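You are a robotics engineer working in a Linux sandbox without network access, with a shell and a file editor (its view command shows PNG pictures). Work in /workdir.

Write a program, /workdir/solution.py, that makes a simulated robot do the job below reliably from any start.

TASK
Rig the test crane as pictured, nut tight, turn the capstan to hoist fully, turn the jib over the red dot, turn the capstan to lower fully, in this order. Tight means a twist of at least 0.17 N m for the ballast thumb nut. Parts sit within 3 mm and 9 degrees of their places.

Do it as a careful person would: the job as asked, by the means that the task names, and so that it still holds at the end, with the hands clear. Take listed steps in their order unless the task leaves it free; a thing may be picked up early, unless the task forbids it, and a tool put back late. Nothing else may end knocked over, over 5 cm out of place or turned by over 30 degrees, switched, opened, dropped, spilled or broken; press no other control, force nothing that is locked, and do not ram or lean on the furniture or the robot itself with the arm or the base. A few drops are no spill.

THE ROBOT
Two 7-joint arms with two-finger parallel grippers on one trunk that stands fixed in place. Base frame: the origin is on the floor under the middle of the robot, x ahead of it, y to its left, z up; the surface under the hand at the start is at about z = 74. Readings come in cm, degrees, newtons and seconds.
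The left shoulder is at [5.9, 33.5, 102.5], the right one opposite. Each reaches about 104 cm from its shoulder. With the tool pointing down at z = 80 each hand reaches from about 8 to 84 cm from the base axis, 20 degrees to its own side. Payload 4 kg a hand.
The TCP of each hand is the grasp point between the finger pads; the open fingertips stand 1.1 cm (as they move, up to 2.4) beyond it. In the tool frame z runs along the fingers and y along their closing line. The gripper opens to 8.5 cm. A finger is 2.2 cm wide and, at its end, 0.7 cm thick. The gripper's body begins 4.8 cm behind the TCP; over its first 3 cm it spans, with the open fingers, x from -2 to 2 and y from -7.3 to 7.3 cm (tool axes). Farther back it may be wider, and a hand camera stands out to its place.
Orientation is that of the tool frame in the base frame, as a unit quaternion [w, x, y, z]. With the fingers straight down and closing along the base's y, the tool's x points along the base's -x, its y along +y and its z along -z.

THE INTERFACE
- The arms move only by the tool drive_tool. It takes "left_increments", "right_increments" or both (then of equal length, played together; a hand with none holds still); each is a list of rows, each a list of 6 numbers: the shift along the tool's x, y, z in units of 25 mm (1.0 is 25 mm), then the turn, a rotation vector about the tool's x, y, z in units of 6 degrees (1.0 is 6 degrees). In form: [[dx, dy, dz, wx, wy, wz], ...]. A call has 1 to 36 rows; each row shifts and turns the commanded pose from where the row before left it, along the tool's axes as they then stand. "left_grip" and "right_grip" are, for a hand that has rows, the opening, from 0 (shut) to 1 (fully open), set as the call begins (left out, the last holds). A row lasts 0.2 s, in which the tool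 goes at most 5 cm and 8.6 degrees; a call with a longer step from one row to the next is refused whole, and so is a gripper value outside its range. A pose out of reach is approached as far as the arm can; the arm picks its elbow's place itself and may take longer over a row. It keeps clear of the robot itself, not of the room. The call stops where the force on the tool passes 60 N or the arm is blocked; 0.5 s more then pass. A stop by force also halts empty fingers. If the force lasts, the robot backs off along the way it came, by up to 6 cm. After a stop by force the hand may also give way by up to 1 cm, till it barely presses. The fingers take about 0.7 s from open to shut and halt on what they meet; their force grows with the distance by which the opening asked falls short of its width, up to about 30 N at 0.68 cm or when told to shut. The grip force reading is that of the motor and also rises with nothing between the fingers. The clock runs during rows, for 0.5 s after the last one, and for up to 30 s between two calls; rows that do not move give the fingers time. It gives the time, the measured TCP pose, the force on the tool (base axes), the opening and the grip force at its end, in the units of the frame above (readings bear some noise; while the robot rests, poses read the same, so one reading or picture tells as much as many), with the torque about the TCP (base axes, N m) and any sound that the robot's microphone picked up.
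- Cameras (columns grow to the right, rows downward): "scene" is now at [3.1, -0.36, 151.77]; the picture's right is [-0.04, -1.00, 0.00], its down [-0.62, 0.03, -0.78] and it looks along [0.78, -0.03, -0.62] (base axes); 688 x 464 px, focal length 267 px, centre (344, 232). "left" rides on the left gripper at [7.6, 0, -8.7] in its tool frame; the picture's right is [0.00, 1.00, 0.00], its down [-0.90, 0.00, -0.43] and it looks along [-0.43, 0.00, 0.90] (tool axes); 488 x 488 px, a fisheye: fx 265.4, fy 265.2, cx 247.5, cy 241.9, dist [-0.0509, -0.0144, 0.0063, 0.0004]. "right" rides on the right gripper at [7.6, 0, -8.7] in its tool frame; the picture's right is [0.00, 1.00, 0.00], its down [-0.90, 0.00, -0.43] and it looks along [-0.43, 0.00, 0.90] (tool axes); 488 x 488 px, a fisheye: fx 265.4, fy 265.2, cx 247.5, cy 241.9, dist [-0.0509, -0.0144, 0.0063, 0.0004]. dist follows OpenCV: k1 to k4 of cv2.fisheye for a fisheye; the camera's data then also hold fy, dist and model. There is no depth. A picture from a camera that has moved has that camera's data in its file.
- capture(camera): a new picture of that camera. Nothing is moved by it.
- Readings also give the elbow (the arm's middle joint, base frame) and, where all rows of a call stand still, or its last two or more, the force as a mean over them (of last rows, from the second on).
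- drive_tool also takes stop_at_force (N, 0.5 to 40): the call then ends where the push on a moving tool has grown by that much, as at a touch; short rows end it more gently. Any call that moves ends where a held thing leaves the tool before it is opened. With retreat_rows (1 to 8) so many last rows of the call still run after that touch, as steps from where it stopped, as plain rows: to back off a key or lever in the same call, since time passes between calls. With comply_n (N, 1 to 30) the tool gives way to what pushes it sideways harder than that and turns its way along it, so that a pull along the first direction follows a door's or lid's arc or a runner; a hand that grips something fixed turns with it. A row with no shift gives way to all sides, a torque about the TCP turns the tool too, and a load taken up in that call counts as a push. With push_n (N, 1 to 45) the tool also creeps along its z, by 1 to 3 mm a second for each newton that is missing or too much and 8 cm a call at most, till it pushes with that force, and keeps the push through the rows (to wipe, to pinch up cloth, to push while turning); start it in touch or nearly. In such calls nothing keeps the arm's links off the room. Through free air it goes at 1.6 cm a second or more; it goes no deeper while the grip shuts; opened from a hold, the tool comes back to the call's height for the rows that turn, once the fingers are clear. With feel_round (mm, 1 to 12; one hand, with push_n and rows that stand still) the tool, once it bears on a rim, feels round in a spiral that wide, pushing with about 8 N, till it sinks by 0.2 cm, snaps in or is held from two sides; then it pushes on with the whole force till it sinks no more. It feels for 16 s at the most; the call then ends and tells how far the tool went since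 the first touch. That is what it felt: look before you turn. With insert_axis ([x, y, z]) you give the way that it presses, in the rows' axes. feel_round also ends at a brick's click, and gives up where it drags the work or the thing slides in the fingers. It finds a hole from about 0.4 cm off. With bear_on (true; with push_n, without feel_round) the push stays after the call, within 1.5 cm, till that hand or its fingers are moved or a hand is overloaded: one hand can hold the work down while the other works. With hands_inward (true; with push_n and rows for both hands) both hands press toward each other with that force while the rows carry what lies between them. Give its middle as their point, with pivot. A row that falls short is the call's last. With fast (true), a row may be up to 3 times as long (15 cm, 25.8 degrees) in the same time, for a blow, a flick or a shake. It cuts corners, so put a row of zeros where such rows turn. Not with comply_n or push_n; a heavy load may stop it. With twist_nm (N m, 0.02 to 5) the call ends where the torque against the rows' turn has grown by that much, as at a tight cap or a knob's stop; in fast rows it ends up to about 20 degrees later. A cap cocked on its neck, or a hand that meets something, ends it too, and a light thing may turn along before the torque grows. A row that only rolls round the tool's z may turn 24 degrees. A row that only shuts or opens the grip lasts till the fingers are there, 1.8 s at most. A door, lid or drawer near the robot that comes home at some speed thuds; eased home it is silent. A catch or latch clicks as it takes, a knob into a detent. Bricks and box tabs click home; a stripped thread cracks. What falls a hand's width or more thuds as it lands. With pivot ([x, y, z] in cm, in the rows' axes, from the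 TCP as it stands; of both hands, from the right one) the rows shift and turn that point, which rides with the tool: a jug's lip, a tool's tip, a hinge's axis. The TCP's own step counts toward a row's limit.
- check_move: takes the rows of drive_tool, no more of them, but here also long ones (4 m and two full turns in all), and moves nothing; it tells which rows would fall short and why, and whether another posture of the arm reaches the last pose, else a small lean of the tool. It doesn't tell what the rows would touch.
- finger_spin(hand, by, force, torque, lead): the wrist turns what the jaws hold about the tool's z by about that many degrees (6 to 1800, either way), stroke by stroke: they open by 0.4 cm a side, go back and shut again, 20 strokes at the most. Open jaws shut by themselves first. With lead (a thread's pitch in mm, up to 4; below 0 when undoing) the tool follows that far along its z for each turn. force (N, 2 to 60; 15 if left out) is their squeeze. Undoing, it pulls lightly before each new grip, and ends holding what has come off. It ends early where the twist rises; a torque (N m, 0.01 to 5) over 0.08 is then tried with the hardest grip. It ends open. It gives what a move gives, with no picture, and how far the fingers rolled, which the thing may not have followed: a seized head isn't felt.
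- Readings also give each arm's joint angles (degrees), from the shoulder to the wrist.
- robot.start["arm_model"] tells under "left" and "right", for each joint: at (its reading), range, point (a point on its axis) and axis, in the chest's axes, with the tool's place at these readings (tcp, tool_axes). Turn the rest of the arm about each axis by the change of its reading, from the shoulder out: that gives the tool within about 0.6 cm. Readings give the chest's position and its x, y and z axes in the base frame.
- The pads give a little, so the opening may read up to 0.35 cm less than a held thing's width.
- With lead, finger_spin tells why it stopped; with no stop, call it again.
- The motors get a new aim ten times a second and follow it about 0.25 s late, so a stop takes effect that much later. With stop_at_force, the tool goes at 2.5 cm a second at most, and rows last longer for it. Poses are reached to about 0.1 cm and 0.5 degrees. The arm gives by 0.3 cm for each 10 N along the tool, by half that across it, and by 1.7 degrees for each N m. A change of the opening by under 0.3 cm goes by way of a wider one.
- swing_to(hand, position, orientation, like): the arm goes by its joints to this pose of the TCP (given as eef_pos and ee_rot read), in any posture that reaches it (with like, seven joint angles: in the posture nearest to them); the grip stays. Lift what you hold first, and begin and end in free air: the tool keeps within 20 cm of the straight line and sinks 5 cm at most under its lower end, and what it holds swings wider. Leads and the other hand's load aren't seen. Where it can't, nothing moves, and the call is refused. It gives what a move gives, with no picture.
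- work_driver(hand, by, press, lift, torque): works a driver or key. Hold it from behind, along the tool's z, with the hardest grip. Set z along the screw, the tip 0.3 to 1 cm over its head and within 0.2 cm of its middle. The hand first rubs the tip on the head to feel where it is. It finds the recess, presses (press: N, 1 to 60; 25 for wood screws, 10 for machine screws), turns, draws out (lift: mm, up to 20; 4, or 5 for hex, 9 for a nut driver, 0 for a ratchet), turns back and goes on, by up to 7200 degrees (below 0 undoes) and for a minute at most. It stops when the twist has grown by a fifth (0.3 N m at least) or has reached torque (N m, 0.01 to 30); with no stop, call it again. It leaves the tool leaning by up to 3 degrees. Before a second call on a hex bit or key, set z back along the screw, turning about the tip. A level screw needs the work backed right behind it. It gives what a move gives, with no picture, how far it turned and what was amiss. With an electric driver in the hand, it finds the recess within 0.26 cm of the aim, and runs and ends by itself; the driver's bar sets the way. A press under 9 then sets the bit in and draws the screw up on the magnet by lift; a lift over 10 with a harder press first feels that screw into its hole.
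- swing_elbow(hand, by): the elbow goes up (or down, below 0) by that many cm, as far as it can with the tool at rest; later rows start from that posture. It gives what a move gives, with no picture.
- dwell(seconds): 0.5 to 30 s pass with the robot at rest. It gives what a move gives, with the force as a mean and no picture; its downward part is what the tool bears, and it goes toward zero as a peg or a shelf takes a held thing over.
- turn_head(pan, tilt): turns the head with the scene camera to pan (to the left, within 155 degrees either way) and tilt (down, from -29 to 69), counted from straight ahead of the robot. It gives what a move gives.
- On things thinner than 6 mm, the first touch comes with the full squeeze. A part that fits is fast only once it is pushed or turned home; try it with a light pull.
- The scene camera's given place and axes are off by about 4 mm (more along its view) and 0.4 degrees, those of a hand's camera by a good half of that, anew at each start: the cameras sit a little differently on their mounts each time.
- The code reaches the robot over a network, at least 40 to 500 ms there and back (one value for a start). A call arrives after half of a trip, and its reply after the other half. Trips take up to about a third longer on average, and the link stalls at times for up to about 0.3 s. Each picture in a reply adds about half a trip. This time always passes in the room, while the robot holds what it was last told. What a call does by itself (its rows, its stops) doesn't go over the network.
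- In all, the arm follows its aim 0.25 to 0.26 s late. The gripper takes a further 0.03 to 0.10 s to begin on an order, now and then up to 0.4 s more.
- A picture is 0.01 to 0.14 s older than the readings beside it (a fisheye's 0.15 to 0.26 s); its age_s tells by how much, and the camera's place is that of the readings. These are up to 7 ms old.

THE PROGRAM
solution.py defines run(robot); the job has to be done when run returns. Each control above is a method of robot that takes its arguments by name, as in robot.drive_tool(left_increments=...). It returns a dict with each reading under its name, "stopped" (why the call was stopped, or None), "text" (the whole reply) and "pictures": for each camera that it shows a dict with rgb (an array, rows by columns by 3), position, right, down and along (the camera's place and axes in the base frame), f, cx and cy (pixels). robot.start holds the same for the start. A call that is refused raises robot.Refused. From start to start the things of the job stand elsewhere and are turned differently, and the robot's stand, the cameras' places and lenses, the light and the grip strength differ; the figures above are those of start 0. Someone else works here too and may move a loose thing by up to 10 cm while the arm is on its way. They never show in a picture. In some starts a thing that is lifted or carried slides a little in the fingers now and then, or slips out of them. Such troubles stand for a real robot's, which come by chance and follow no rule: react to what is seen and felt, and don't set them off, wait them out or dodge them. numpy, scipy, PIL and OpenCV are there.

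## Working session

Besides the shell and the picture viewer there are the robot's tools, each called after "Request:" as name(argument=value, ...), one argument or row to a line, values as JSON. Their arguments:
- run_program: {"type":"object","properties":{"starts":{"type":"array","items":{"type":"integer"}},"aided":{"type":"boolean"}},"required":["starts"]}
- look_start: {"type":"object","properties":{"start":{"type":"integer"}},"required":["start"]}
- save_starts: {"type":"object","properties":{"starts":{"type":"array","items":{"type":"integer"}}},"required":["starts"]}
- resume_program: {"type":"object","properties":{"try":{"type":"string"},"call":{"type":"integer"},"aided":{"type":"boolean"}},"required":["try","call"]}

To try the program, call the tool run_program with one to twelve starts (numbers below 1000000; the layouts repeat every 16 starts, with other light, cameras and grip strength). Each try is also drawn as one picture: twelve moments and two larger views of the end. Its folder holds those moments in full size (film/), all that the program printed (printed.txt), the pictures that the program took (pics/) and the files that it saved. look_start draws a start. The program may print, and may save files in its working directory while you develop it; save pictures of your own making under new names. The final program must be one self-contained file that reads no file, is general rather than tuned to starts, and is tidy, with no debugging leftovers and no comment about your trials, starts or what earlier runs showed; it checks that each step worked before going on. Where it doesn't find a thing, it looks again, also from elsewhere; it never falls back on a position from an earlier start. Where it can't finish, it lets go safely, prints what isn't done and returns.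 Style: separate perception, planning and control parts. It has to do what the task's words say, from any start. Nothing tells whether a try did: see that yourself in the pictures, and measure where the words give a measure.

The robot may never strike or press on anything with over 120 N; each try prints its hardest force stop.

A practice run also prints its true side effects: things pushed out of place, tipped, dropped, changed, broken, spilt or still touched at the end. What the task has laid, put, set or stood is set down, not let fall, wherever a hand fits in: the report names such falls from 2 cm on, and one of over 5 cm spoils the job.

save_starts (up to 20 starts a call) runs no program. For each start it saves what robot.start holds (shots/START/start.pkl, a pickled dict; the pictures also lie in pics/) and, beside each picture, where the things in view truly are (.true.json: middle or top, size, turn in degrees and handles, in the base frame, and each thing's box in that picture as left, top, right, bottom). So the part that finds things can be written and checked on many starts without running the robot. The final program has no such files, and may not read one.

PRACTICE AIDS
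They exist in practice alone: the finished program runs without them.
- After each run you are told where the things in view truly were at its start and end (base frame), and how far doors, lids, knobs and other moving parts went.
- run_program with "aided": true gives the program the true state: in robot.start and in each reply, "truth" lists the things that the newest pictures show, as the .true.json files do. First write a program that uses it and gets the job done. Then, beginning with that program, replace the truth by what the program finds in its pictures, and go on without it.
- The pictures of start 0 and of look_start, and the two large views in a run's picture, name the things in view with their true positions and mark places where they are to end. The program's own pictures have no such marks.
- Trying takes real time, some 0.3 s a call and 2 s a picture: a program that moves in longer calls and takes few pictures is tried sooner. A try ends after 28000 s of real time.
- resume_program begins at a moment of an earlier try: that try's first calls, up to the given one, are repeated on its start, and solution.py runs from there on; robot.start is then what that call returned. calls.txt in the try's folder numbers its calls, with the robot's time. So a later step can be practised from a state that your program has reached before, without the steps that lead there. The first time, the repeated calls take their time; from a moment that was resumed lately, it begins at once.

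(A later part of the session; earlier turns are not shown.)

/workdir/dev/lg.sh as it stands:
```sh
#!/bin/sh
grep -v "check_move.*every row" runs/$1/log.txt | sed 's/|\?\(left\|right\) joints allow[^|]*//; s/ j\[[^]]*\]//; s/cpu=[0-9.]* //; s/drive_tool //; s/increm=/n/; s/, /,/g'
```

```bash
cd /workdir && dev/lg.sh 014_start110 | awk '/fitting the capstan knob/{f=1} f' | grep -v "travel\|capture" | awk '/line_up|insert|engage|gap_on|hoisting|turn_capstan|fit_held|hook_h/' | head -60 | cut -c1-260
```

```text
   * fit_held capstan knob [54.78,-9.79,94.71] yaw -96.3 tilt 0.3 ERR [-0.02,-0.09,-0.29] tyaw -57.0 ttilt 0 score 8.7 col 0.98 rim 0.59 shown 1.00 HELD d[-0.08,-0.0,0.09,0.03,0.01,0.0]
   * fit_held capstan knob [62.42,-8.87,86.91] yaw -88.7 tilt 0.0 ERR [0.02,-0.07,-0.29] tyaw -50.0 ttilt 0 score 7.2 col 0.89 rim 0.55 shown 1.00 HELD d[-0.08,0.0,0.08,0.04,0.01,0.0]
558 t=928.1 fit>insert>settle r n2 -> [62.47,-8.92,87.84,-0.0,0.16,91.3] F[-1.0,0.9,0.7] M[0.0,0.0,0.0] w2.96 
559 t=929.8 insert>engage>lower>feel r n8 stop_a=4.0 -> [62.45,-8.82,87.25,-0.0,0.16,91.3] F[-0.1,-0.3,0.9] M[-0.03,0.03,0.0] w2.96 |stopped in row 6 (right hand): TOUCH
560 t=931.3 insert>engage>press_home>press r n4 push_n=7.0 -> [62.47,-8.81,87.24,0.08,-0.08,91.13] F[-1.6,-0.5,7.8] M[-0.07,0.03,-0.02] w2.96 
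561 t=932.2 engage>press_home>press>ease r n1 -> [62.46,-8.81,87.25,0.08,-0.08,91.13] F[0.6,-0.3,3.2] M[-0.03,-0.02,-0.02] w2.96 
562 t=933.6 insert>engage>press_home>press r n4 push_n=12.0 -> [62.48,-8.79,87.24,0.0,-0.32,91.13] F[-0.6,-1.8,11.7] M[-0.09,0.04,-0.04] w2.96 
563 t=934.4 engage>press_home>press>ease r n1 -> [62.48,-8.79,87.24,0.08,-0.08,91.13] F[0.6,0.1,8.0] M[-0.04,-0.05,-0.01] w2.96 
564 t=935.8 insert>engage>press_home>press r n4 push_n=18.0 -> [62.49,-8.72,87.16,0.17,-0.32,91.13] F[-1.8,-0.5,15.8] M[-0.08,0.04,-0.03] w2.96 
565 t=936.6 engage>press_home>press>ease r n1 -> [62.48,-8.71,87.11,0.33,-0.32,91.78] F[0.6,1.0,7.3] M[0.0,0.0,-0.03] w2.96 
   * engage False
566 t=937.7 fit>insert r n2 -> [62.39,-8.91,87.18,-0.16,-0.0,91.46] F[-0.3,0.1,-0.9] M[0.0,0.0,-0.03] w2.96 
567 t=938.7 fit>insert>settle r n2 -> [62.43,-8.79,87.88,-0.16,-0.0,90.97] F[-0.4,0.2,-0.7] M[0.03,-0.01,0.06] w2.96 
568 t=939.5 fit>insert>settle r n1 -> [62.62,-8.88,87.82,0.24,-0.08,91.46] F[-0.9,-0.4,0.3] M[0.05,0.02,-0.01] w2.96 
569 t=941.4 insert>engage>lower>feel r n8 stop_a=4.0 -> [62.68,-8.81,87.13,0.16,0.0,91.38] F[0.3,0.1,0.4] M[0.02,0.01,0.0] w2.96 |stopped in row 6 (right hand): TOUCH
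570 t=942.8 insert>engage>press_home>press r n4 push_n=7.0 -> [62.69,-8.79,87.11,0.08,-0.08,91.38] F[-1.7,-0.5,7.4] M[0.0,0.08,0.0] w2.96 
571 t=943.6 engage>press_home>press>ease r n1 -> [62.7,-8.78,87.11,0.08,-0.08,91.38] F[-1.3,-0.5,4.9] M[-0.04,0.02,0.03] w2.96 
572 t=945.0 insert>engage>press_home>press r n4 push_n=12.0 -> [62.75,-8.73,87.13,0.25,-0.24,91.38] F[-2.1,0.1,13.2] M[-0.03,0.09,-0.03] w2.96 
573 t=945.9 engage>press_home>press>ease r n1 -> [62.73,-8.73,87.15,0.33,-0.48,91.46] F[1.3,0.2,5.6] M[0.01,0.01,-0.03] w2.96 
574 t=947.3 insert>engage>press_home>press r n4 push_n=18.0 -> [62.73,-8.7,87.1,0.33,-0.64,91.46] F[-0.6,0.1,16.9] M[-0.06,0.09,-0.04] w2.96 
575 t=948.1 engage>press_home>press>ease r n1 -> [62.74,-8.69,87.11,0.33,-0.64,91.46] F[-0.1,0.4,9.9] M[0.03,0.09,0.03] w2.96 
   * engage False
576 t=949.1 fit>insert r n2 -> [62.64,-8.81,87.07,0.08,-0.24,91.46] F[-1.1,-0.4,0.7] M[0.02,0.03,0.0] w2.96 
577 t=950.2 fit>insert>settle r n2 -> [62.6,-8.79,87.88,0.16,0.33,91.38] F[0.3,-0.6,0.0] M[-0.04,-0.02,-0.02] w2.96 
578 t=951.0 fit>insert>settle r n1 -> [62.59,-8.77,88.01,-0.16,-0.16,90.97] F[0.5,0.3,-0.2] M[-0.01,-0.01,-0.01] w2.96 
579 t=951.9 fit>insert>settle r n1 -> [62.51,-8.77,87.84,-0.16,-0.0,90.97] F[-0.4,0.0,0.2] M[0.01,-0.02,0.0] w2.96 
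580 t=953.7 insert>engage>lower>feel r n8 stop_a=4.0 -> [62.51,-8.88,86.98,-0.16,-0.0,90.97] F[0.8,0.0,-0.1] M[-0.04,0.02,0.01] w2.96 |stopped in row 6 (right hand): TOUCH
581 t=955.1 insert>engage>press_home>press r n4 push_n=7.0 -> [62.54,-8.87,86.95,-0.4,-0.08,90.97] F[-1.9,-3.5,7.5] M[-0.16,0.06,0.0] w2.96 
582 t=955.9 engage>press_home>press>ease r n1 -> [62.51,-8.9,86.94,-0.24,-0.08,90.89] F[-0.2,-2.1,2.6] M[-0.07,-0.03,-0.02] w2.96 
583 t=957.4 insert>engage>press_home>press r n4 push_n=12.0 -> [62.53,-8.92,86.91,-0.4,-0.25,90.89] F[-1.6,-3.1,11.7] M[-0.11,-0.02,0.01] w2.96 
584 t=958.2 engage>press_home>press>ease r n1 -> [62.51,-9.03,86.48,-0.08,-0.08,91.21] F[2.1,-2.3,0.0] M[-0.05,0.02,0.01] w2.96 
585 t=959.6 insert>engage>press_home>press r n4 push_n=18.0 -> [62.52,-9.05,86.28,0.01,-0.49,91.21] F[-3.6,-5.3,15.0] M[-0.03,0.09,0.04] w2.91 
586 t=960.5 engage>press_home>press>ease r n1 -> [62.52,-9.05,86.27,0.08,-0.24,91.13] F[-1.8,-4.5,10.0] M[0.01,0.0,0.0] w2.91 
   * engage True
   * gap_on_peg -0.02844547413117482
##### Now hoisting.
   * hook_height -1.9972679982932533
613 t=993.6 wind>turn_capstan>come_down>settle r n2 -> [62.56,-9.05,89.19,-0.01,-0.26,121.59] F[-0.6,0.4,0.5] M[0.01,0.0,-0.01] w4.15 
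614 t=994.4 wind>turn_capstan>come_down>settle r n1 -> [62.57,-9.03,89.18,0.01,0.26,121.59] F[-0.1,0.1,0.4] M[-0.02,-0.03,-0.01] w4.15 
615 t=995.2 wind>turn_capstan>come_down>settle r n1 -> [62.43,-9.07,89.19,-0.09,0.31,121.59] F[-0.5,-0.4,0.0] M[-0.01,0.01,-0.03] w4.15 
616 t=996.0 wind>turn_capstan>come_down>settle r n1 -> [62.55,-9.08,89.09,-0.01,-0.26,121.08] F[0.3,0.7,-0.7] M[-0.01,0.06,0.0] w4.15 
617 t=998.0 wind>turn_capstan>come_down>feel r n7 stop_a=4.0 -> [62.44,-9.04,86.63,-0.04,0.16,121.59] F[-0.2,0.0,-0.7] M[0.04,0.01,-0.03] w4.15 
618 t=999.1 wind>turn_capstan>come_down>settle r n2 -> [62.53,-9.16,86.61,-0.04,0.16,121.59] F[-0.8,-0.1,-0.4] M[-0.03,-0.01,0.04] w4.15 
619 t=999.9 wind>turn_capstan>come_down>settle r n1 -> [62.52,-9.08,86.62,0.46,-0.12,121.59] F[1.0,-0.3,0.3] M[0.01,-0.02,0.0] w4.15 
620 t=1000.9 wind>turn_capstan>set_fingers r n1 grip=0.32 -> [62.52,-9.05,86.67,0.5,-0.28,121.59] F[1.0,-0.4,-0.5] M[-0.03,-0.01,-0.03] w2.92 
621 t=1001.7 wind>turn_capstan>ease r n1 -> [62.51,-9.05,86.67,0.5,-0.28,121.59] F[0.4,-0.6,-0.6] M[0.0,-0.03,-0.03] w2.92 
622 t=1008.6 wind>turn_capstan r n31 twist_=0.15 -> [62.52,-9.13,86.72,0.41,0.03,301.43] F[0.0,-0.1,0.5] M[-0.02,-0.04,-0.03] w2.92 
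623 t=1009.6 wind>turn_capstan>release>set_fingers r n1 grip=0.46 -> [62.52,-9.13,86.7,0.41,0.03,-58.57] F[-0.6,-1.6,-0.1] M[0.01,-0.04,0.01] w3.89 
624 t=1010.8 wind>turn_capstan>withdraw r n3 -> [62.47,-9.1,89.73,0.41,0.03,-58.57] F[0.3,-0.4,0.5] M[0.02,-0.01,0.02] w3.89 
627 t=1017.0 wind>turn_capstan>come_down>settle r n2 -> [62.46,-9.0,89.18,-0.18,0.14,107.57] F[0.0,0.0,-0.5] M[0.0,-0.01,-0.02] w4.19 
628 t=1017.8 wind>turn_capstan>come_down>settle r n1 -> [62.45,-9.0,89.16,-0.19,0.13,108.14] F[-0.8,-0.1,-0.4] M[0.03,-0.03,-0.02] w4.19 
629 t=1018.6 wind>turn_capstan>come_down>settle r n1 -> [62.58,-9.01,89.15,-0.03,0.16,108.14] F[-0.7,-0.2,-0.2] M[0.01,-0.04,-0.01] w4.19 
630 t=1019.4 wind>turn_capstan>come_down>settle r n1 -> [62.53,-9.09,89.13,0.28,-0.2,107.82] F[-0.6,0.9,-1.4] M[-0.04,0.02,0.01] w4.19 
631 t=1021.4 wind>turn_capstan>come_down>feel r n7 stop_a=4.0 -> [62.4,-9.16,86.53,0.09,-0.07,107.82] F[0.0,0.5,0.4] M[0.03,0.02,0.02] w4.19 
632 t=1022.5 wind>turn_capstan>come_down>settle r n2 -> [62.47,-9.03,86.58,-0.3,0.36,107.82] F[-0.7,-0.2,-0.1] M[0.01,-0.03,0.02] w4.19 
633 t=1023.5 wind>turn_capstan>set_fingers r n1 grip=0.32 -> [62.48,-9.03,86.6,-0.3,0.36,107.82] F[1.1,-0.1,-0.5] M[-0.03,-0.01,-0.01] w3.02 
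634 t=1024.3 wind>turn_capstan>ease r n1 -> [62.52,-9.0,86.6,-0.33,0.52,107.82] F[-1.6,-0.4,0.9] M[-0.03,0.02,-0.02] w3.02 
635 t=1028.5 wind>turn_capstan r n18 twist_=0.15 -> [62.49,-9.06,86.63,-0.02,0.34,5.04] F[0.8,-0.1,0.2] M[-0.05,0.0,0.02] w3.02 
636 t=1035.9 wind>turn_capstan r n34 twist_=0.07 -> [62.54,-9.06,86.64,-0.76,0.56,-45.39] F[-1.1,-2.2,1.0] M[-0.05,0.03,0.01] w3.02 
637 t=1037.0 wind>turn_capstan>release>set_fingers r n1 grip=0.47 -> [62.55,-9.0,86.57,-0.76,0.56,-45.39] F[-0.1,0.1,0.4] M[0.01,-0.04,0.0] w4.04 
```

```bash
cd /workdir; wc -l src/*.py; cat src/g_job.py
```

```text
   93 src/a_geometry.py
  321 src/b_shapes.py
  314 src/c_vision.py
  247 src/d_world.py
  343 src/e_plan.py
  280 src/f_control.py
  482 src/g_job.py
 2080 total


# =============================================================================
# The job: finding the crane, fetching and fitting the parts, and working the crane.
# =============================================================================

CLOSE_UP, OVERVIEW = 20, 28
SLAB_SEATED = 0.65
NUT_PITCH_MM = 1.0
NUT_TORQUES = (0.24, 0.24, 0.24, 0.21, 0.21, 0.19, 0.19)
CAPSTAN_TRAVEL, HOOK_LOWERED, HOOK_HOISTED = 300, -1.92, 5.93


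def find_fixtures(bench):
    """With both arms out of the way, find the crane, the dot, the board and the leaflet from the head."""
    for arm in (bench.left, bench.right):
        arm.rise_clear()
        arm.reset_posture()
    for pan, tilt in ((0, 48), (-12, 40), (12, 55), (-30, 48), (30, 48)):
        bench.world = find_world(bench.body.look(pan, tilt)) or bench.world
        if bench.world and bench.world.leaflet:
            return
    if not bench.world:
        raise Setback("the crane, its red dot or the parts board doesn't show")


def calibrate(bench):
    """Measure the fixtures exactly, and with them how the cameras sit on the hands."""
    world, left, right = bench.world, bench.left, bench.right
    views = []
    for yaw, distance in ((0, 30), (-90, 24), (90, 26), (160, 21)):
        views += bench.views(right, apply(world.crane.pose, (-4, 0, 4)), 2, distance, yaw=yaw)
    if len(views) < 4:
        raise Setback("the right hand can't look at the crane")
    crane = refind(world.crane, views[:1], [], 2, 2).thing
    crane, = adjust([crane], [slack(0.6, 0.01, 0.03, 1)], views, [], (8, 6, 4, 3, 2, 2), right.mount)
    if judge(crane, views, []).rim < 0.4:
        raise Setback("the crane doesn't show clearly")
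    world.crane, world.site = crane, Thing(SITE, crane.pose)
    world.dot = refind(world.dot, views, [crane], 2, 0).thing

    views = [view for yaw in (-70, 70) for view in bench.views(left, world.board.middle + Z, 2, 30, yaw=yaw)]
    if len(views) < 2:
        raise Setback("the left hand can't look at the board")
    board = refind(world.board, views[:1], [crane], 2, 2).thing
    world.board, _ = adjust([board, crane], [slack(0.6, 0.01, 0.03, 1), slack(0.03, 0.01, 0.03, 0.1)],
                            views, [], (8, 6, 4, 3, 2, 2), left.mount)
    if world.leaflet:
        foot = apply(world.leaflet.pose, (LEAFLET.bounds.low[0] - 3, 0, 3))
        match = refind(world.leaflet, bench.views(left, foot, 1, 32, 40) + views, [crane], 3, 4)
        world.leaflet = match.thing if match.rim > 0.3 else world.leaflet
    world.doubt = 0.0


def check_crane(bench, views):
    """Measure the crane again in these views; if it isn't there, find it from the head."""
    world = bench.world
    match = refind(world.crane, views, [], 1.5, 6) if views else None
    if match and match.rim > 0.3 and match.colour > 0.6:
        return world.move_crane(match.thing.pose)
    bench.empty_hand()
    found = find_fixture(world.crane.shape, bench.body.look(0, 48), world.crane.pose[2, 3], [])
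    if found and level_distance(found.middle, world.crane.middle) > 1.5:
        world.move_crane(found.pose)
    raise Setback("the crane doesn't show where it stood")


class Fetcher:
    """Finds the loose parts and brings them into the right hand."""

    def __init__(self, bench):
        self.bench, self.world = bench, bench.world
        self.last_seen, self.mistaken = self.world.board.middle, []

    def missing(self):
        """The shapes of the parts that are neither fitted nor known to lie somewhere."""
        shapes = [fitting.shape for fitting in FITTINGS[len(self.world.fitted):]]
        for part in self.world.loose:
            if part.shape in shapes:
                shapes.remove(part.shape)
        return shapes

    def arms_for(self, spot):
        """Both arms, the better one for a spot first: the right one as far as it reaches with ease."""
        arms = [self.bench.right, self.bench.left]
        right, left = (level_distance(spot, arm.limb.shoulder) for arm in arms)
        return arms if right < max(66, left) else arms[::-1]

    def search(self, is_done, slant):
        """Look over the table, outward from where a part was last seen."""
        bench, world, views = self.bench, self.world, []
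        cells, cell = search_cells(world), np.r_[self.last_seen[:2], TABLE + 1]

        def nearer_arm(spot):
            return min((bench.left, bench.right), key=lambda arm: level_distance(spot, arm.limb.shoulder))

        def note(parts):
            world.loose += [part for part in parts
                            if part and sum(level_distance(part.middle, spot) < 1.5 for spot in self.mistaken) < 2]

        while cells and not is_done():
            cell[2] = world.ground(cell + 9 * Z)[0] + 1
            for view in bench.views(nearer_arm(cell), cell, 1, OVERVIEW, slant):
                views = [view, *views[:7]]
                note(scan_colours(view, cell, 13, world, self.missing()))
                if STACK in self.missing():
                    note([find_stack(views, cell, 15, world)])
            cells.sort(key=lambda spot: level_distance(spot, self.last_seen) + 0.2 * level_distance(spot, cell)
                       + 10 * (nearer_arm(spot) is not bench.working))
            cell = cells.pop(0)

    def find(self, shape):
        """The nearest loose part of that shape. If none is known it is searched for, at last also where
        another part was seen that looks like it."""
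        def known():
            return [part for part in self.world.loose if part.shape is shape]

        for slant in (26, 40, 15):
            self.search(known, slant)
            if known():
                return min(known(), key=lambda part: level_distance(part.middle, self.bench.right.limb.shoulder))
            self.world.loose = [part for part in self.world.loose if part.shape not in lookalikes(shape)]
            self.mistaken = []
        raise LookupError(f"the {shape.name} is nowhere to be seen")

    def inspect(self, arm, part):
        """The part as it shows from close by; None if the arm can't look at it."""
        self.last_seen = part.middle
        views = self.bench.views(arm, part.middle, 2, CLOSE_UP)
        if len(views) < 2:
            return None
        self.world.loose.remove(part)
        seen = examine(part, views, self.world)
        if not seen:
            self.mistaken.append(part.middle)
            raise Setback(f"the {part.shape.name} isn't where it was seen")
        self.world.loose.append(seen)
        if seen.shape is not part.shape:
            raise Setback(f"what was taken for the {part.shape.name} is the {seen.shape.name}")
        return seen

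    def pick(self, arm, part, grasp, onward=()):
        """Take the part with this hold. False if the arm has no way to it, or none onward."""
        way = self.bench.way(arm, backed(grasp.station, 4), grasp.opening, [grasp.station, *onward])
        if not way:
            return False
        arm.travel(way, grasp.opening)
        self.world.loose.remove(part)
        view, others = arm.look(), self.world.fixtures() + self.world.loose
        match = judge(adjust([part], [slack(0.1, 0.03, 0.3, 1)], [view], others, (3, 2))[0], [view], others)
        if match.shown > 0.4 and (match.colour < 0.3 or match.rim < 0.2):
            raise Setback(f"the {part.shape.name} has been moved")
        arm.settle(backed(grasp.station, 3), 0.1)
        if arm.feel(grasp.station, 4.0, 0.4) and not arm.is_at(grasp.station, 0.35, 3):
            raise Setback(f"the fingers met something on their way to the {part.shape.name}")
        miss = apply(inverse(arm.tool), grasp.station[:3]) * (1, 0, 1)
        try:
            arm.grip(Thing(part.shape, shifted(grasp.held.pose, miss)), grasp.width)
        except Setback:
            self.mistaken.append(part.middle)
            raise
        return True

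    def take(self, part, fitting):
        """Take a part for its fitting, if it stands upright and the right hand can get at it."""
        arm = self.bench.right
        if part.tilt > 8 or not self.world.lies_level(part):
            return False
        holds = grasps(fitting_options(part, fitting), arm.limb, self.bench.room(arm, part))
        return any(self.pick(arm, part, grasp) for grasp in holds[:6])

    def relay(self, arm, part, fitting):
        """Move a part to a free spot near the right hand, standing it up on the way."""
        plans = relays(part, arm.limb, self.bench.room(arm, part), stages(self.world, part),
                       lambda placed: fitting_strain(placed, fitting, self.bench.right.limb))
        for grasp, placing in itertools.islice(plans, 24):
            if self.pick(arm, part, grasp, [offset(grasp.station, 7 * Z), offset(placing, 7 * Z), placing]):
                try:
                    self.bench.set_down(arm, placing)
                finally:
                    self.last_seen = arm.station[:3]
                return True
        return False

    def fetch(self, fitting):
        """Ends with the part in the right hand, held as its fitting needs it."""
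        for _ in range(4):
            part = self.find(fitting.shape)
            for arm in self.arms_for(part.middle):
                seen = self.inspect(arm, part)
                if seen and arm is self.bench.right and self.take(seen, fitting):
                    return
                if seen and self.relay(arm, seen, fitting):
                    break
                part = seen or part
            else:
                self.bench.park()
                raise Setback(f"neither hand can get at the {fitting.shape.name}")
        raise Setback(f"the {fitting.shape.name} won't stand upright")


def nominal_hold(fitting):
    """The part in the tool's frame when it is held just as planned, and its width between the pads."""
    frame, width = grip_frame(fitting.shape, fitting.yaw)
    return Thing(fitting.shape, inverse(frame)), width


class Fitter:
    """Puts parts on the crane with the right hand."""

    def __init__(self, bench, fetcher):
        self.bench, self.world, self.arm, self.fetcher = bench, bench.world, bench.right, fetcher

    def seat(self, fitting, held):
        """The station at which a part so held is at its home."""
        return self.arm.limb.station(self.world.on_crane(fitting.part).pose @ inverse(held.pose))

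    def peg_top(self, fitting):
        return self.world.on_crane(fitting.part).pose[:3, 3] + Z * (fitting.lead_in + 0.5)

    def check_hold(self, view, planned):
        """See how the part sits in the fingers; if it has slid far, it has to be taken afresh."""
        match = fit_held(planned, view, [self.world.crane])
        view.in_front.append(Thing(planned.shape, view.carrier @ match.thing.pose))
        self.arm.held = match.thing
        slid = np.linalg.norm(match.thing.middle - planned.middle)
        tipped = angle_between(match.thing.pose[:3, 2], planned.pose[:3, 2])
        if match.rim < 0.25 or slid > 0.7 or tipped > 7:
            raise Setback(f"the {planned.shape.name} has slid in the fingers")

    def line_up(self, fitting):
        """Bring the held part over its peg, by what the camera shows of both."""
        planned = self.arm.held
        views = self.bench.views(self.arm, self.peg_top(fitting), 1, CLOSE_UP + 2,
                                 yaw=self.seat(fitting, planned)[5])
        for view in views:
            self.check_hold(view, planned)
        check_crane(self.bench, views)
        self.bench.go(self.arm, offset(self.seat(fitting, self.arm.held), Z * (fitting.lead_in + 1.2)))
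        self.check_hold(self.arm.look(), planned)

    def lower(self, seat, force=4.0):
        """Lower the part straight down till it bears. Gives its height over its home."""
        station = self.arm.station
        self.arm.feel(np.r_[station[:2], seat[2] - 0.4, station[3:]], force)
        return self.arm.station[2] - seat[2]

    def slide_home(self, fitting, seat):
        """Work a slab that has found the stud down over the pins."""
        for yaw in (0, 0, 1.5, -1.5, 3, -3, 5, -5):
            self.arm.ease()
            self.arm.drive(self.arm.path([np.r_[self.arm.station[:3] + 0.25 * Z, seat[3:5], seat[5] + yaw]]))
            if self.lower(seat, 6.0) < SLAB_SEATED:
                return True
        return False

    def start_thread(self, fitting, seat):
        """Give the nut half a turn on the stud; it has caught if it then resists a light pull."""
        arm = self.arm
        axis, start = apply(arm.tool, arm.held.pose[:3, 3]), arm.station
        arm.drive([swung(start, axis, -angle) for angle in np.arange(7.5, 181, 7.5)], push_n=3)
        arm.ease()
        if arm.feel(offset(arm.station, 0.45 * Z), 3.0, 0.1):
            return True
        arm.drive(arm.path([offset(arm.station, 0.3 * Z), offset(start, 0.6 * Z)]))
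        return False

    def press_home(self, fitting, seat, clicks):
        """Press the part, harder once it gives, till one more click than these is heard or it is down."""
        for force in (7, 12, 18):
            self.arm.press(force)
            gap = self.arm.station[2] - seat[2]
            if self.bench.body.clicks > clicks:
                return True
            if gap > fitting.lead_in - 0.12:
                return False
        return gap < 0.3

    def engage(self, fitting, seat):
        """Lower the part from over its peg. True if it went on."""
        clicks = self.bench.body.clicks
        gap = self.lower(seat)
        if fitting.shape is SLAB:
            return gap < SLAB_SEATED or gap < fitting.lead_in - 0.4 and self.slide_home(fitting, seat)
        if fitting.shape is NUT:
            return gap < fitting.lead_in - 0.06 and self.start_thread(fitting, seat)
        return self.press_home(fitting, seat, clicks)

    def insert(self, fitting):
        """Feel for the peg, in small hops round where it was seen."""
        seat = self.seat(fitting, self.arm.held)
        for hop in hops():
            over = offset(seat, hop + Z * (fitting.lead_in + 0.35))
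            if self.arm.station[2] < over[2]:
                self.arm.drive(self.arm.path([np.r_[self.arm.station[:2], over[2], self.arm.station[3:]]], 1.0))
            self.arm.settle(over)
            if self.engage(fitting, seat):
                return
        raise Setback(f"the {fitting.shape.name} didn't find its peg")

    def retake(self, fitting, gap):
        """Grip a part that sits on its peg, and go on with it."""
        held, width = nominal_hold(fitting)
        seat = self.seat(fitting, held)
        self.bench.go(self.arm, offset(seat, Z * (gap + 4)), width + 1.0)
        self.arm.settle(offset(seat, Z * (gap + 3)))
        self.arm.feel(offset(seat, Z * gap))
        self.arm.grip(held, width)
        if fitting.shape is NUT and gap < fitting.lead_in - 0.3:
            return
        if not self.engage(fitting, seat):
            self.insert(fitting)

    def tighten(self, fitting):
        """Run the nut down with the fingers and make it tight. Fingers that slip on it are asked for less."""
        arm, (held, _) = self.arm, nominal_hold(fitting)
        seat = self.seat(fitting, held)
        for turns, torque in zip(itertools.count(0, 2), NUT_TORQUES):
            arm.settle(offset(seat, Z * max(0, 0.4 - turns * NUT_PITCH_MM / 10)))
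            if arm.spin(720, NUT_PITCH_MM, torque):
                return
        raise Setback("the thumb nut doesn't get tight")

    def gap_on_peg(self, fitting):
        """How far above its home the part is seen to sit on its peg; None if it isn't there."""
        views = self.bench.views(self.arm, self.peg_top(fitting), 2, CLOSE_UP)
        if not views:
            raise Setback("the right hand can't look at the crane")
        home = self.world.on_crane(fitting.part)
        for view in views:
            view.in_front.append(home)
        check_crane(self.bench, views)
        for view in views:
            view.in_front.remove(home)
        match = fit_on_peg(fitting.part, fitting.lead_in, views, self.world)
        error = match.thing.middle - self.world.on_crane(fitting.part).middle
        there = match.colour > 0.45 and match.rim > 0.35 and np.hypot(*error[:2]) < 0.4 and error[2] > -0.35
        return error[2] if there else None

    def fit(self, fitting, attempt):
        """One attempt at a step of the rigging; a later one first looks whether the part is on already."""
        gap = self.gap_on_peg(fitting) if attempt else None
        if gap is None:
            self.bench.persist(lambda _: self.fetcher.fetch(fitting), 14)
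            try:
                self.line_up(fitting)
                self.insert(fitting)
            finally:
                self.fetcher.last_seen = self.arm.station[:3]
        else:
            self.retake(fitting, gap)
        self.arm.release(0.8)
        if fitting.shape is NUT:
            self.tighten(fitting)
        self.arm.withdraw(4.5)
        gap = self.gap_on_peg(fitting)
        if gap is None or gap > 0.3:
            raise Setback(f"the {fitting.shape.name} doesn't sit at its home")
        self.world.add_fitted(fitting.part)


class Operator:
    """Works the rigged crane with the right hand."""

    def __init__(self, bench):
        self.bench, self.world, self.arm = bench, bench.world, bench.right

    def look_over(self):
        """Measure the crane and the dot again."""
        world = self.world
        views = self.bench.views(self.arm, apply(world.crane.pose, (-2, 0, 5.5)), 2, CLOSE_UP + 4)
        check_crane(self.bench, views)
        match = refind(world.dot, views, [world.crane, Thing(TRACKS, world.site.pose)], 0.6, 0)
        if match.shown > 0.5 and match.rim > 0.5:
            world.dot = match.thing

    def hook_height(self):
        middle = apply(self.world.crane.pose, (JIB_REACH, 0, (HOOK_LOWERED + HOOK_HOISTED) / 2))
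        for distance in (24, 30):
            views = self.bench.views(self.arm, middle, 2, distance, 50)
            height = hook_height(views, self.world) if views else None
            if height is not None:
                return height
        raise Setback("the hook block doesn't show")

    def come_down(self, station, opening):
        """Bring the open fingers down round something on the crane."""
        self.bench.go(self.arm, offset(station, 4 * Z), opening)
        self.arm.settle(offset(station, 2.5 * Z))
        if self.arm.feel(station, 4.0, 0.4):
            raise Setback("the fingers met the crane")
        self.arm.settle(station)

    def turn_capstan(self, sense, angle):
        """Turn the knob with a light grip, stroke by stroke, up to its stop, which is about that far off."""
        arm, knob = self.arm, FITTINGS[-1]
        held, width = nominal_hold(knob)
        middle = arm.limb.station(self.world.on_crane(knob.part).pose @ inverse(held.pose))
        middle[5] = arm.limb.easy_yaw(tool_at(middle))
        while angle > -30:
            stroke = min(180, angle + 30)
            start = offset(middle, yaw=-sense * stroke / 2)
            self.come_down(start, width + 1.2)
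            arm.set_fingers(width - 0.22)
            if arm.width < width - 0.15:
                raise Setback("the fingers missed the capstan knob")
            arm.ease()
            brisk, start = float(np.clip(angle - 20, 0, stroke)), arm.station
            stopped = brisk > 0 and arm.drive(between(start, offset(start, yaw=sense * brisk), 1, 6), twist_nm=0.15)
            if not stopped and brisk < stroke:
                stopped = arm.drive(between(arm.station, offset(start, yaw=sense * stroke), 1, 1.5), twist_nm=0.07)
            angle -= abs(arm.station[5] - start[5]) if stopped else stroke
            arm.release(1.0)
            arm.withdraw(3)
            if stopped:
                return angle < 20
        return True

    def wind(self, end):
        """Turn the capstan till the hook block is at this end of its travel. Clockwise hoists."""
        sense, at_stop = -1 if end == HOOK_HOISTED else 1, False
        for _ in range(5):
            self.look_over()
            angle = sense * (self.hook_height() - end) / (HOOK_HOISTED - HOOK_LOWERED) * CAPSTAN_TRAVEL
            if at_stop and angle < 18:
                return
            at_stop = self.turn_capstan(sense, max(angle, 0))
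        raise Setback("the hook block doesn't come to the end of its travel")

    def slew(self, tolerance):
        """Turn the jib, by the ballast, till it stands over the red dot."""
        arm, world = self.arm, self.world
        for _ in range(4):
            self.look_over()
            pivot = world.crane.pose[:3, 3]
            angle = wrap(heading(world.dot.middle - pivot) - heading(world.crane.pose[:3, 0]))
            if abs(angle) < tolerance:
                return
            ballast, (_, width) = world.on_crane(FITTINGS[1].part), grip_frame(SLAB, 0)
            stations = [arm.limb.station(ballast.pose @ grip_frame(SLAB, yaw)[0]) for yaw in (0, 180)]
            self.come_down(min(stations, key=lambda station: arm.limb.strain(station)
                               + arm.limb.strain(swung(station, pivot, angle))), width + 1.6)
            arm.grip(Thing(SLAB, inverse(arm.tool) @ ballast.pose), width)
            arm.ease()
            start, turns = arm.station, np.linspace(0, angle, 2 + int(abs(angle) / 3))[1:]
            arm.drive([swung(start, pivot, part) for part in turns], stop_at_force=15)
            world.move_crane(nudged(world.crane.pose, np.r_[0, 0, 0, 0, 0, arm.station[5] - start[5]]))
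            arm.release(1.4)
            arm.withdraw(5)
        raise Setback("the jib doesn't come over the red dot")


def job(bench):
    """Do the job; gives the name of each step before it is begun."""
    yield "finding the crane"
    bench.persist(lambda _: find_fixtures(bench), 2)
    bench.persist(lambda _: calibrate(bench), 3)
    fetcher = Fetcher(bench)
    bench.persist(lambda _: fetcher.search(lambda: not fetcher.missing(), 26), 3)
    fitter = Fitter(bench, fetcher)
    for fitting in FITTINGS:
        yield f"fitting the {fitting.shape.name}"
        bench.persist(functools.partial(fitter.fit, fitting), 6)
    operator = Operator(bench)
    yield "hoisting"
    bench.persist(lambda _: operator.wind(HOOK_HOISTED), 3)
    yield "turning the jib"
    bench.persist(lambda _: operator.slew(2.0), 3)
    yield "lowering"
    bench.persist(lambda _: operator.wind(HOOK_LOWERED), 3)
    bench.persist(lambda _: operator.slew(5.0), 3)


def run(robot):
    bench, step = Bench(robot), None
    try:
        for step in job(bench):
            print(f"Now {step}.")
        print("The crane is rigged and tested.")
    except (Setback, LookupError) as trouble:
        print(f"Not done: {step} and all after it, since {trouble}.")
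    bench.retire()
```

```bash
cd /workdir; cat src/f_control.py
```

```text
# =============================================================================
# Control: the robot's moves, each checked against its readings.
# =============================================================================

GIVE = np.array([0.015, 0.015, 0.03])
PARK_POSTURES = {"left": [-5, 20, -30, 83, 9, 80, 0], "right": [-5, 19, -40, 84, 12, 80, 0]}


class Setback(Exception):
    """A step went wrong in a way that another attempt may mend."""


class Body:
    """The robot and its latest readings. clicks counts the parts heard to snap home."""

    def __init__(self, robot):
        self.robot, self.readings, self.clicks = robot, robot.start, 0

    def call(self, control, **arguments):
        try:
            reply = getattr(self.robot, control)(**arguments)
        except self.robot.Refused as refusal:
            raise Setback(f"{control} was refused ({refusal})") from None
        self.readings = {**self.readings, **reply}
        self.clicks += any(line.startswith("heard") and ("snap" in line or "click" in line)
                           for line in reply["text"].splitlines())
        return reply

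    def look(self, pan, tilt):
        self.call("turn_head", pan=pan, tilt=tilt)
        self.call("dwell", seconds=0.5)
        picture = self.call("capture", camera="scene")["pictures"]["scene"]
        axes = Rotation.from_matrix(np.transpose([picture["right"], picture["down"], picture["along"]]))
        return View(picture, pose(picture["position"], axes.as_matrix()), Mount(np.eye(4)))


class Arm:
    """One arm. held is the part in its fingers, posed in the tool's frame; yaw keeps count of whole turns."""

    def __init__(self, body, side):
        self.body, self.side, self.mount = body, side, Mount(NOMINAL_MOUNT)
        self.held, self.held_width = None, 0.0
        model = body.readings["arm_model"][side]
        self.limb = Limb(np.add(body.readings["chest position"], model["point"][1]))
        self.roll_sense = -np.sign(np.dot(model["axis"][6], model["tool_axes"][2]))
        self.park = np.array([34, 42 * np.sign(self.limb.shoulder[1]), TABLE + 30, 0, 0, 0], float)
        self.park_joints, self.yaw = None, self.wrist_yaw()

    def read(self, name):
        return np.array(self.body.readings[f"{self.side}_{name}"], float)

    @property
    def tool(self):
        return pose(self.read("eef_pos"), Rotation.from_quat(np.roll(self.read("ee_rot"), -1)).as_matrix())

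    @property
    def station(self):
        return station_of(self.tool, self.yaw)

    @property
    def width(self):
        return float(self.read("gripper_width").clip(0, FULL_OPENING))

    def wrist_yaw(self):
        """The tool's yaw, roughly, as the last joint tells it."""
        return self.limb.easy_yaw(self.tool) + self.roll_sense * self.read("joint angles")[6]

    def path(self, waypoints, step=4.5, swing=8.0, pause=True):
        """Stations through the waypoints; with a pause at each, so that no corner is cut."""
        stations = [self.station]
        for waypoint in waypoints:
            if np.abs(waypoint - stations[-1]).max() > 0.01:
                stations += between(stations[-1], waypoint, step, swing) + [waypoint] * pause
        return stations[1:] or stations

    def rows(self, stations):
        changes = (inverse(a) @ b for a, b in itertools.pairwise([self.tool, *map(tool_at, stations)]))
        return [np.r_[change[:3, 3] / 2.5, rotvec_of(change) / 6].round(5).tolist() for change in changes]

    def can_follow(self, waypoints):
        rows = self.rows(self.path(waypoints, 20, 40, pause=False))
        try:
            return "every row is in reach" in self.body.call("check_move", **{f"{self.side}_increments": rows})["text"]
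        except Setback:
            return False

    def drive(self, stations, opening=None, **options):
        """Go through the stations. True if a touch or twist that the options wait for ended the move."""
        rows = self.rows(stations)
        if opening is not None:
            options[f"{self.side}_grip"] = float(np.clip(opening / FULL_OPENING, 0, 1))
        for first in range(0, len(rows), 36):
            halfway = (self.station[5] + stations[:first + 36][-1][5]) / 2
            stopped = self.body.call("drive_tool", **{f"{self.side}_increments": rows[first:first + 36]},
                                     **options)["stopped"]
            self.yaw = station_of(self.tool, halfway)[5]
            if self.held and (self.width < self.held_width - 0.7 or "left the tool" in (stopped or "")):
                name, self.held = self.held.shape.name, None
                raise Setback(f"the {name} slipped out of the {self.side} hand")
            if stopped and ("stop_at_force" in options or "twist_nm" in options):
                return True
            if stopped:
                raise Setback(f"the {self.side} arm was stopped ({stopped})")
        return False

    def is_at(self, station, distance, angle):
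        error = difference(tool_at(station), self.tool)
        return np.linalg.norm(error[:3]) < distance and np.linalg.norm(error[3:]) < angle

    def travel(self, way, opening=None):
        """Follow a route. Its way down starts afresh from where the tool has really come to."""
        for leg in (way[:-1], way[-1:]):
            if opening is not None or not self.is_at(leg[-1], 0.2, 1) or len(leg) > 1:
                self.drive(self.path(leg), opening)
            if not self.is_at(leg[-1], 2, 5):
                raise Setback(f"the {self.side} hand fell short of its aim")
            opening = None

    def settle(self, station, tolerance=0.05):
        """Go to a station close by, and trim the pose till it is exact across the tool."""
        self.drive(self.path([station]))
        for _ in range(3):
            error = station - self.station
            if np.hypot(*error[:2]) < tolerance and np.abs(error[3:]).max() < 0.6:
                break
            self.drive([self.station + 0.6 * error])

    def feel(self, station, force=4.0, step=0.2):
        """Go slowly toward a station. True if the tool touched something on the way."""
        return self.drive(self.path([station], step, 3, pause=False), stop_at_force=force)

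    def ease(self):
        """Give way to what pushes the tool, till next to no force is left."""
        self.drive([offset(self.station, GIVE * self.read("contact_force"))])

    def press(self, force):
        self.drive([self.station] * 4, push_n=force)
        self.ease()

    def set_fingers(self, opening):
        self.drive([self.station], opening)

    def grip(self, held, width):
        self.set_fingers(0)
        if abs(self.width - width) > 0.45:
            self.set_fingers(width + 1.5)
            raise Setback(f"the {self.side} hand didn't get a proper hold of the {held.shape.name}")
        self.held, self.held_width = held, self.width

    def release(self, spare):
        self.held = None
        self.set_fingers(self.width + spare)

    def withdraw(self, distance):
        self.drive(self.path([backed(self.station, distance)], 2.0))

    def spin(self, angle, pitch, torque):
        """Screw on what is between the jaws. True once it bears the torque."""
        reply = self.body.call("finger_spin", hand=self.side, by=angle, lead=pitch, torque=torque)
        self.yaw = self.wrist_yaw()
        return "torque asked for" in reply["text"]

    def look(self):
        picture = self.body.call("capture", camera=self.side)["pictures"][self.side]
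        return View(picture, self.tool, self.mount, self.width)

    def rise_clear(self):
        """From a pose high over the table: up, and back toward the trunk, before anything is known."""
        high = offset(self.station, Z * max(0, TABLE + 35 - self.station[2]))
        self.drive(self.path([high, np.r_[self.park[:2], high[2], self.park[3:]]]))

    def reset_posture(self):
        """Swing to the parking pose in the usual posture, unless the arm is there in that posture."""
        if self.park_joints is None or np.abs(self.read("joint angles") - self.park_joints).max() > 35:
            orientation = np.roll(Rotation.from_matrix(tool_at(self.park)[:3, :3]).as_quat(), 1)
            self.body.call("swing_to", hand=self.side, position=self.park[:3].tolist(),
                           orientation=orientation.tolist(), like=PARK_POSTURES[self.side])
            self.park_joints = self.read("joint angles")
        self.yaw = self.wrist_yaw()


class Bench:
    """Both arms at the table: moves that keep clear of all that is known. One arm works at a time."""

    def __init__(self, robot):
        self.body = Body(robot)
        self.left, self.right = Arm(self.body, "left"), Arm(self.body, "right")
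        self.world, self.working = None, None

    def room(self, arm, without=None):
        other = self.left if arm is self.right else self.right
        return Room(self.world, [Thing(thing.shape, other.tool) for thing in hand(other.width)], without)

    def use(self, arm):
        if self.working is not arm:
            self.park()
        self.working = arm

    def park(self):
        arm = self.working
        if arm:
            self.go(arm, arm.park)
            self.working = None
            arm.reset_posture()

    def way(self, arm, goal, opening=None, onward=()):
        """A free way to the goal that the arm can follow, as well as the waypoints after it; or None."""
        self.use(arm)
        opening = opening or arm.width
        load = hand(arm.width, opening, held=arm.held)
        ways = self.room(arm).routes(arm.limb, arm.station, goal, load, hand(opening))
        return next((way for way in ways if way and arm.can_follow([*way, *onward])), None)

    def go(self, arm, goal, opening=None):
        way = self.way(arm, goal, opening)
        if not way:
            raise Setback(f"the {arm.side} hand has no free way to its aim")
        arm.travel(way, opening)

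    def views(self, arm, target, count, distance, slant=26, yaw=None):
        """Up to so many pictures of a target, from different sides."""
        self.use(arm)
        opening, views = None if arm.held else 1.0, []
        for _ in range(count):
            stations = viewpoints(arm.limb, self.room(arm), arm.station, hand(opening or arm.width, held=arm.held),
                                  target, distance, slant, [view.eye for view in views], yaw)
            way = next(filter(None, (self.way(arm, station, opening) for station in itertools.islice(stations, 8))),
                       None)
            if not way:
                break
            arm.travel(way, opening)
            views.append(arm.look())
        return views

    def set_down(self, arm, station):
        """Lower the held part at a station till the table bears it, and let go."""
        self.go(arm, offset(station, 2.5 * Z))
        if not arm.feel(offset(station, -1.5 * Z), 3.0):
            raise Setback(f"the {arm.held.shape.name} didn't meet the table")
        self.world.loose.append(Thing(arm.held.shape, arm.tool @ arm.held.pose))
        arm.release(1.5)
        arm.withdraw(4.5)

    def empty_hand(self):
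        """Lift the working hand clear. A part that is fast stays where it is; one that isn't is set down."""
        arm = self.working
        if not arm:
            return
        if arm.held and arm.feel(offset(arm.station, 1.2 * Z), 5.0):
            arm.release(0.8)
        if not arm.held:
            arm.withdraw(3)
            return
        for station in ways_to_let_go(arm.held, arm.width, arm.limb, self.room(arm), arm.station):
            if self.way(arm, offset(station, 2.5 * Z), onward=[station]):
                return self.set_down(arm, station)
        raise Setback(f"there is no place to set the {arm.held.shape.name} down")

    def persist(self, step, attempts):
        """Run a step, given the attempt's number, till it meets no setback."""
        for attempt in range(attempts):
            try:
                if attempt:
                    self.empty_hand()
                return step(attempt)
            except Setback as setback:
                print(f"Setback: {setback}.")
                if attempt == attempts - 1:
                    raise

    def retire(self):
        """Let go of what is still held, and bring the hand clear of the work."""
        try:
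            if self.working and self.working.held:
                self.persist(lambda attempt: attempt or self.empty_hand(), 3)
            self.persist(lambda _: self.park(), 3)
        except Setback:
            print("A hand could not be brought clear.")
```

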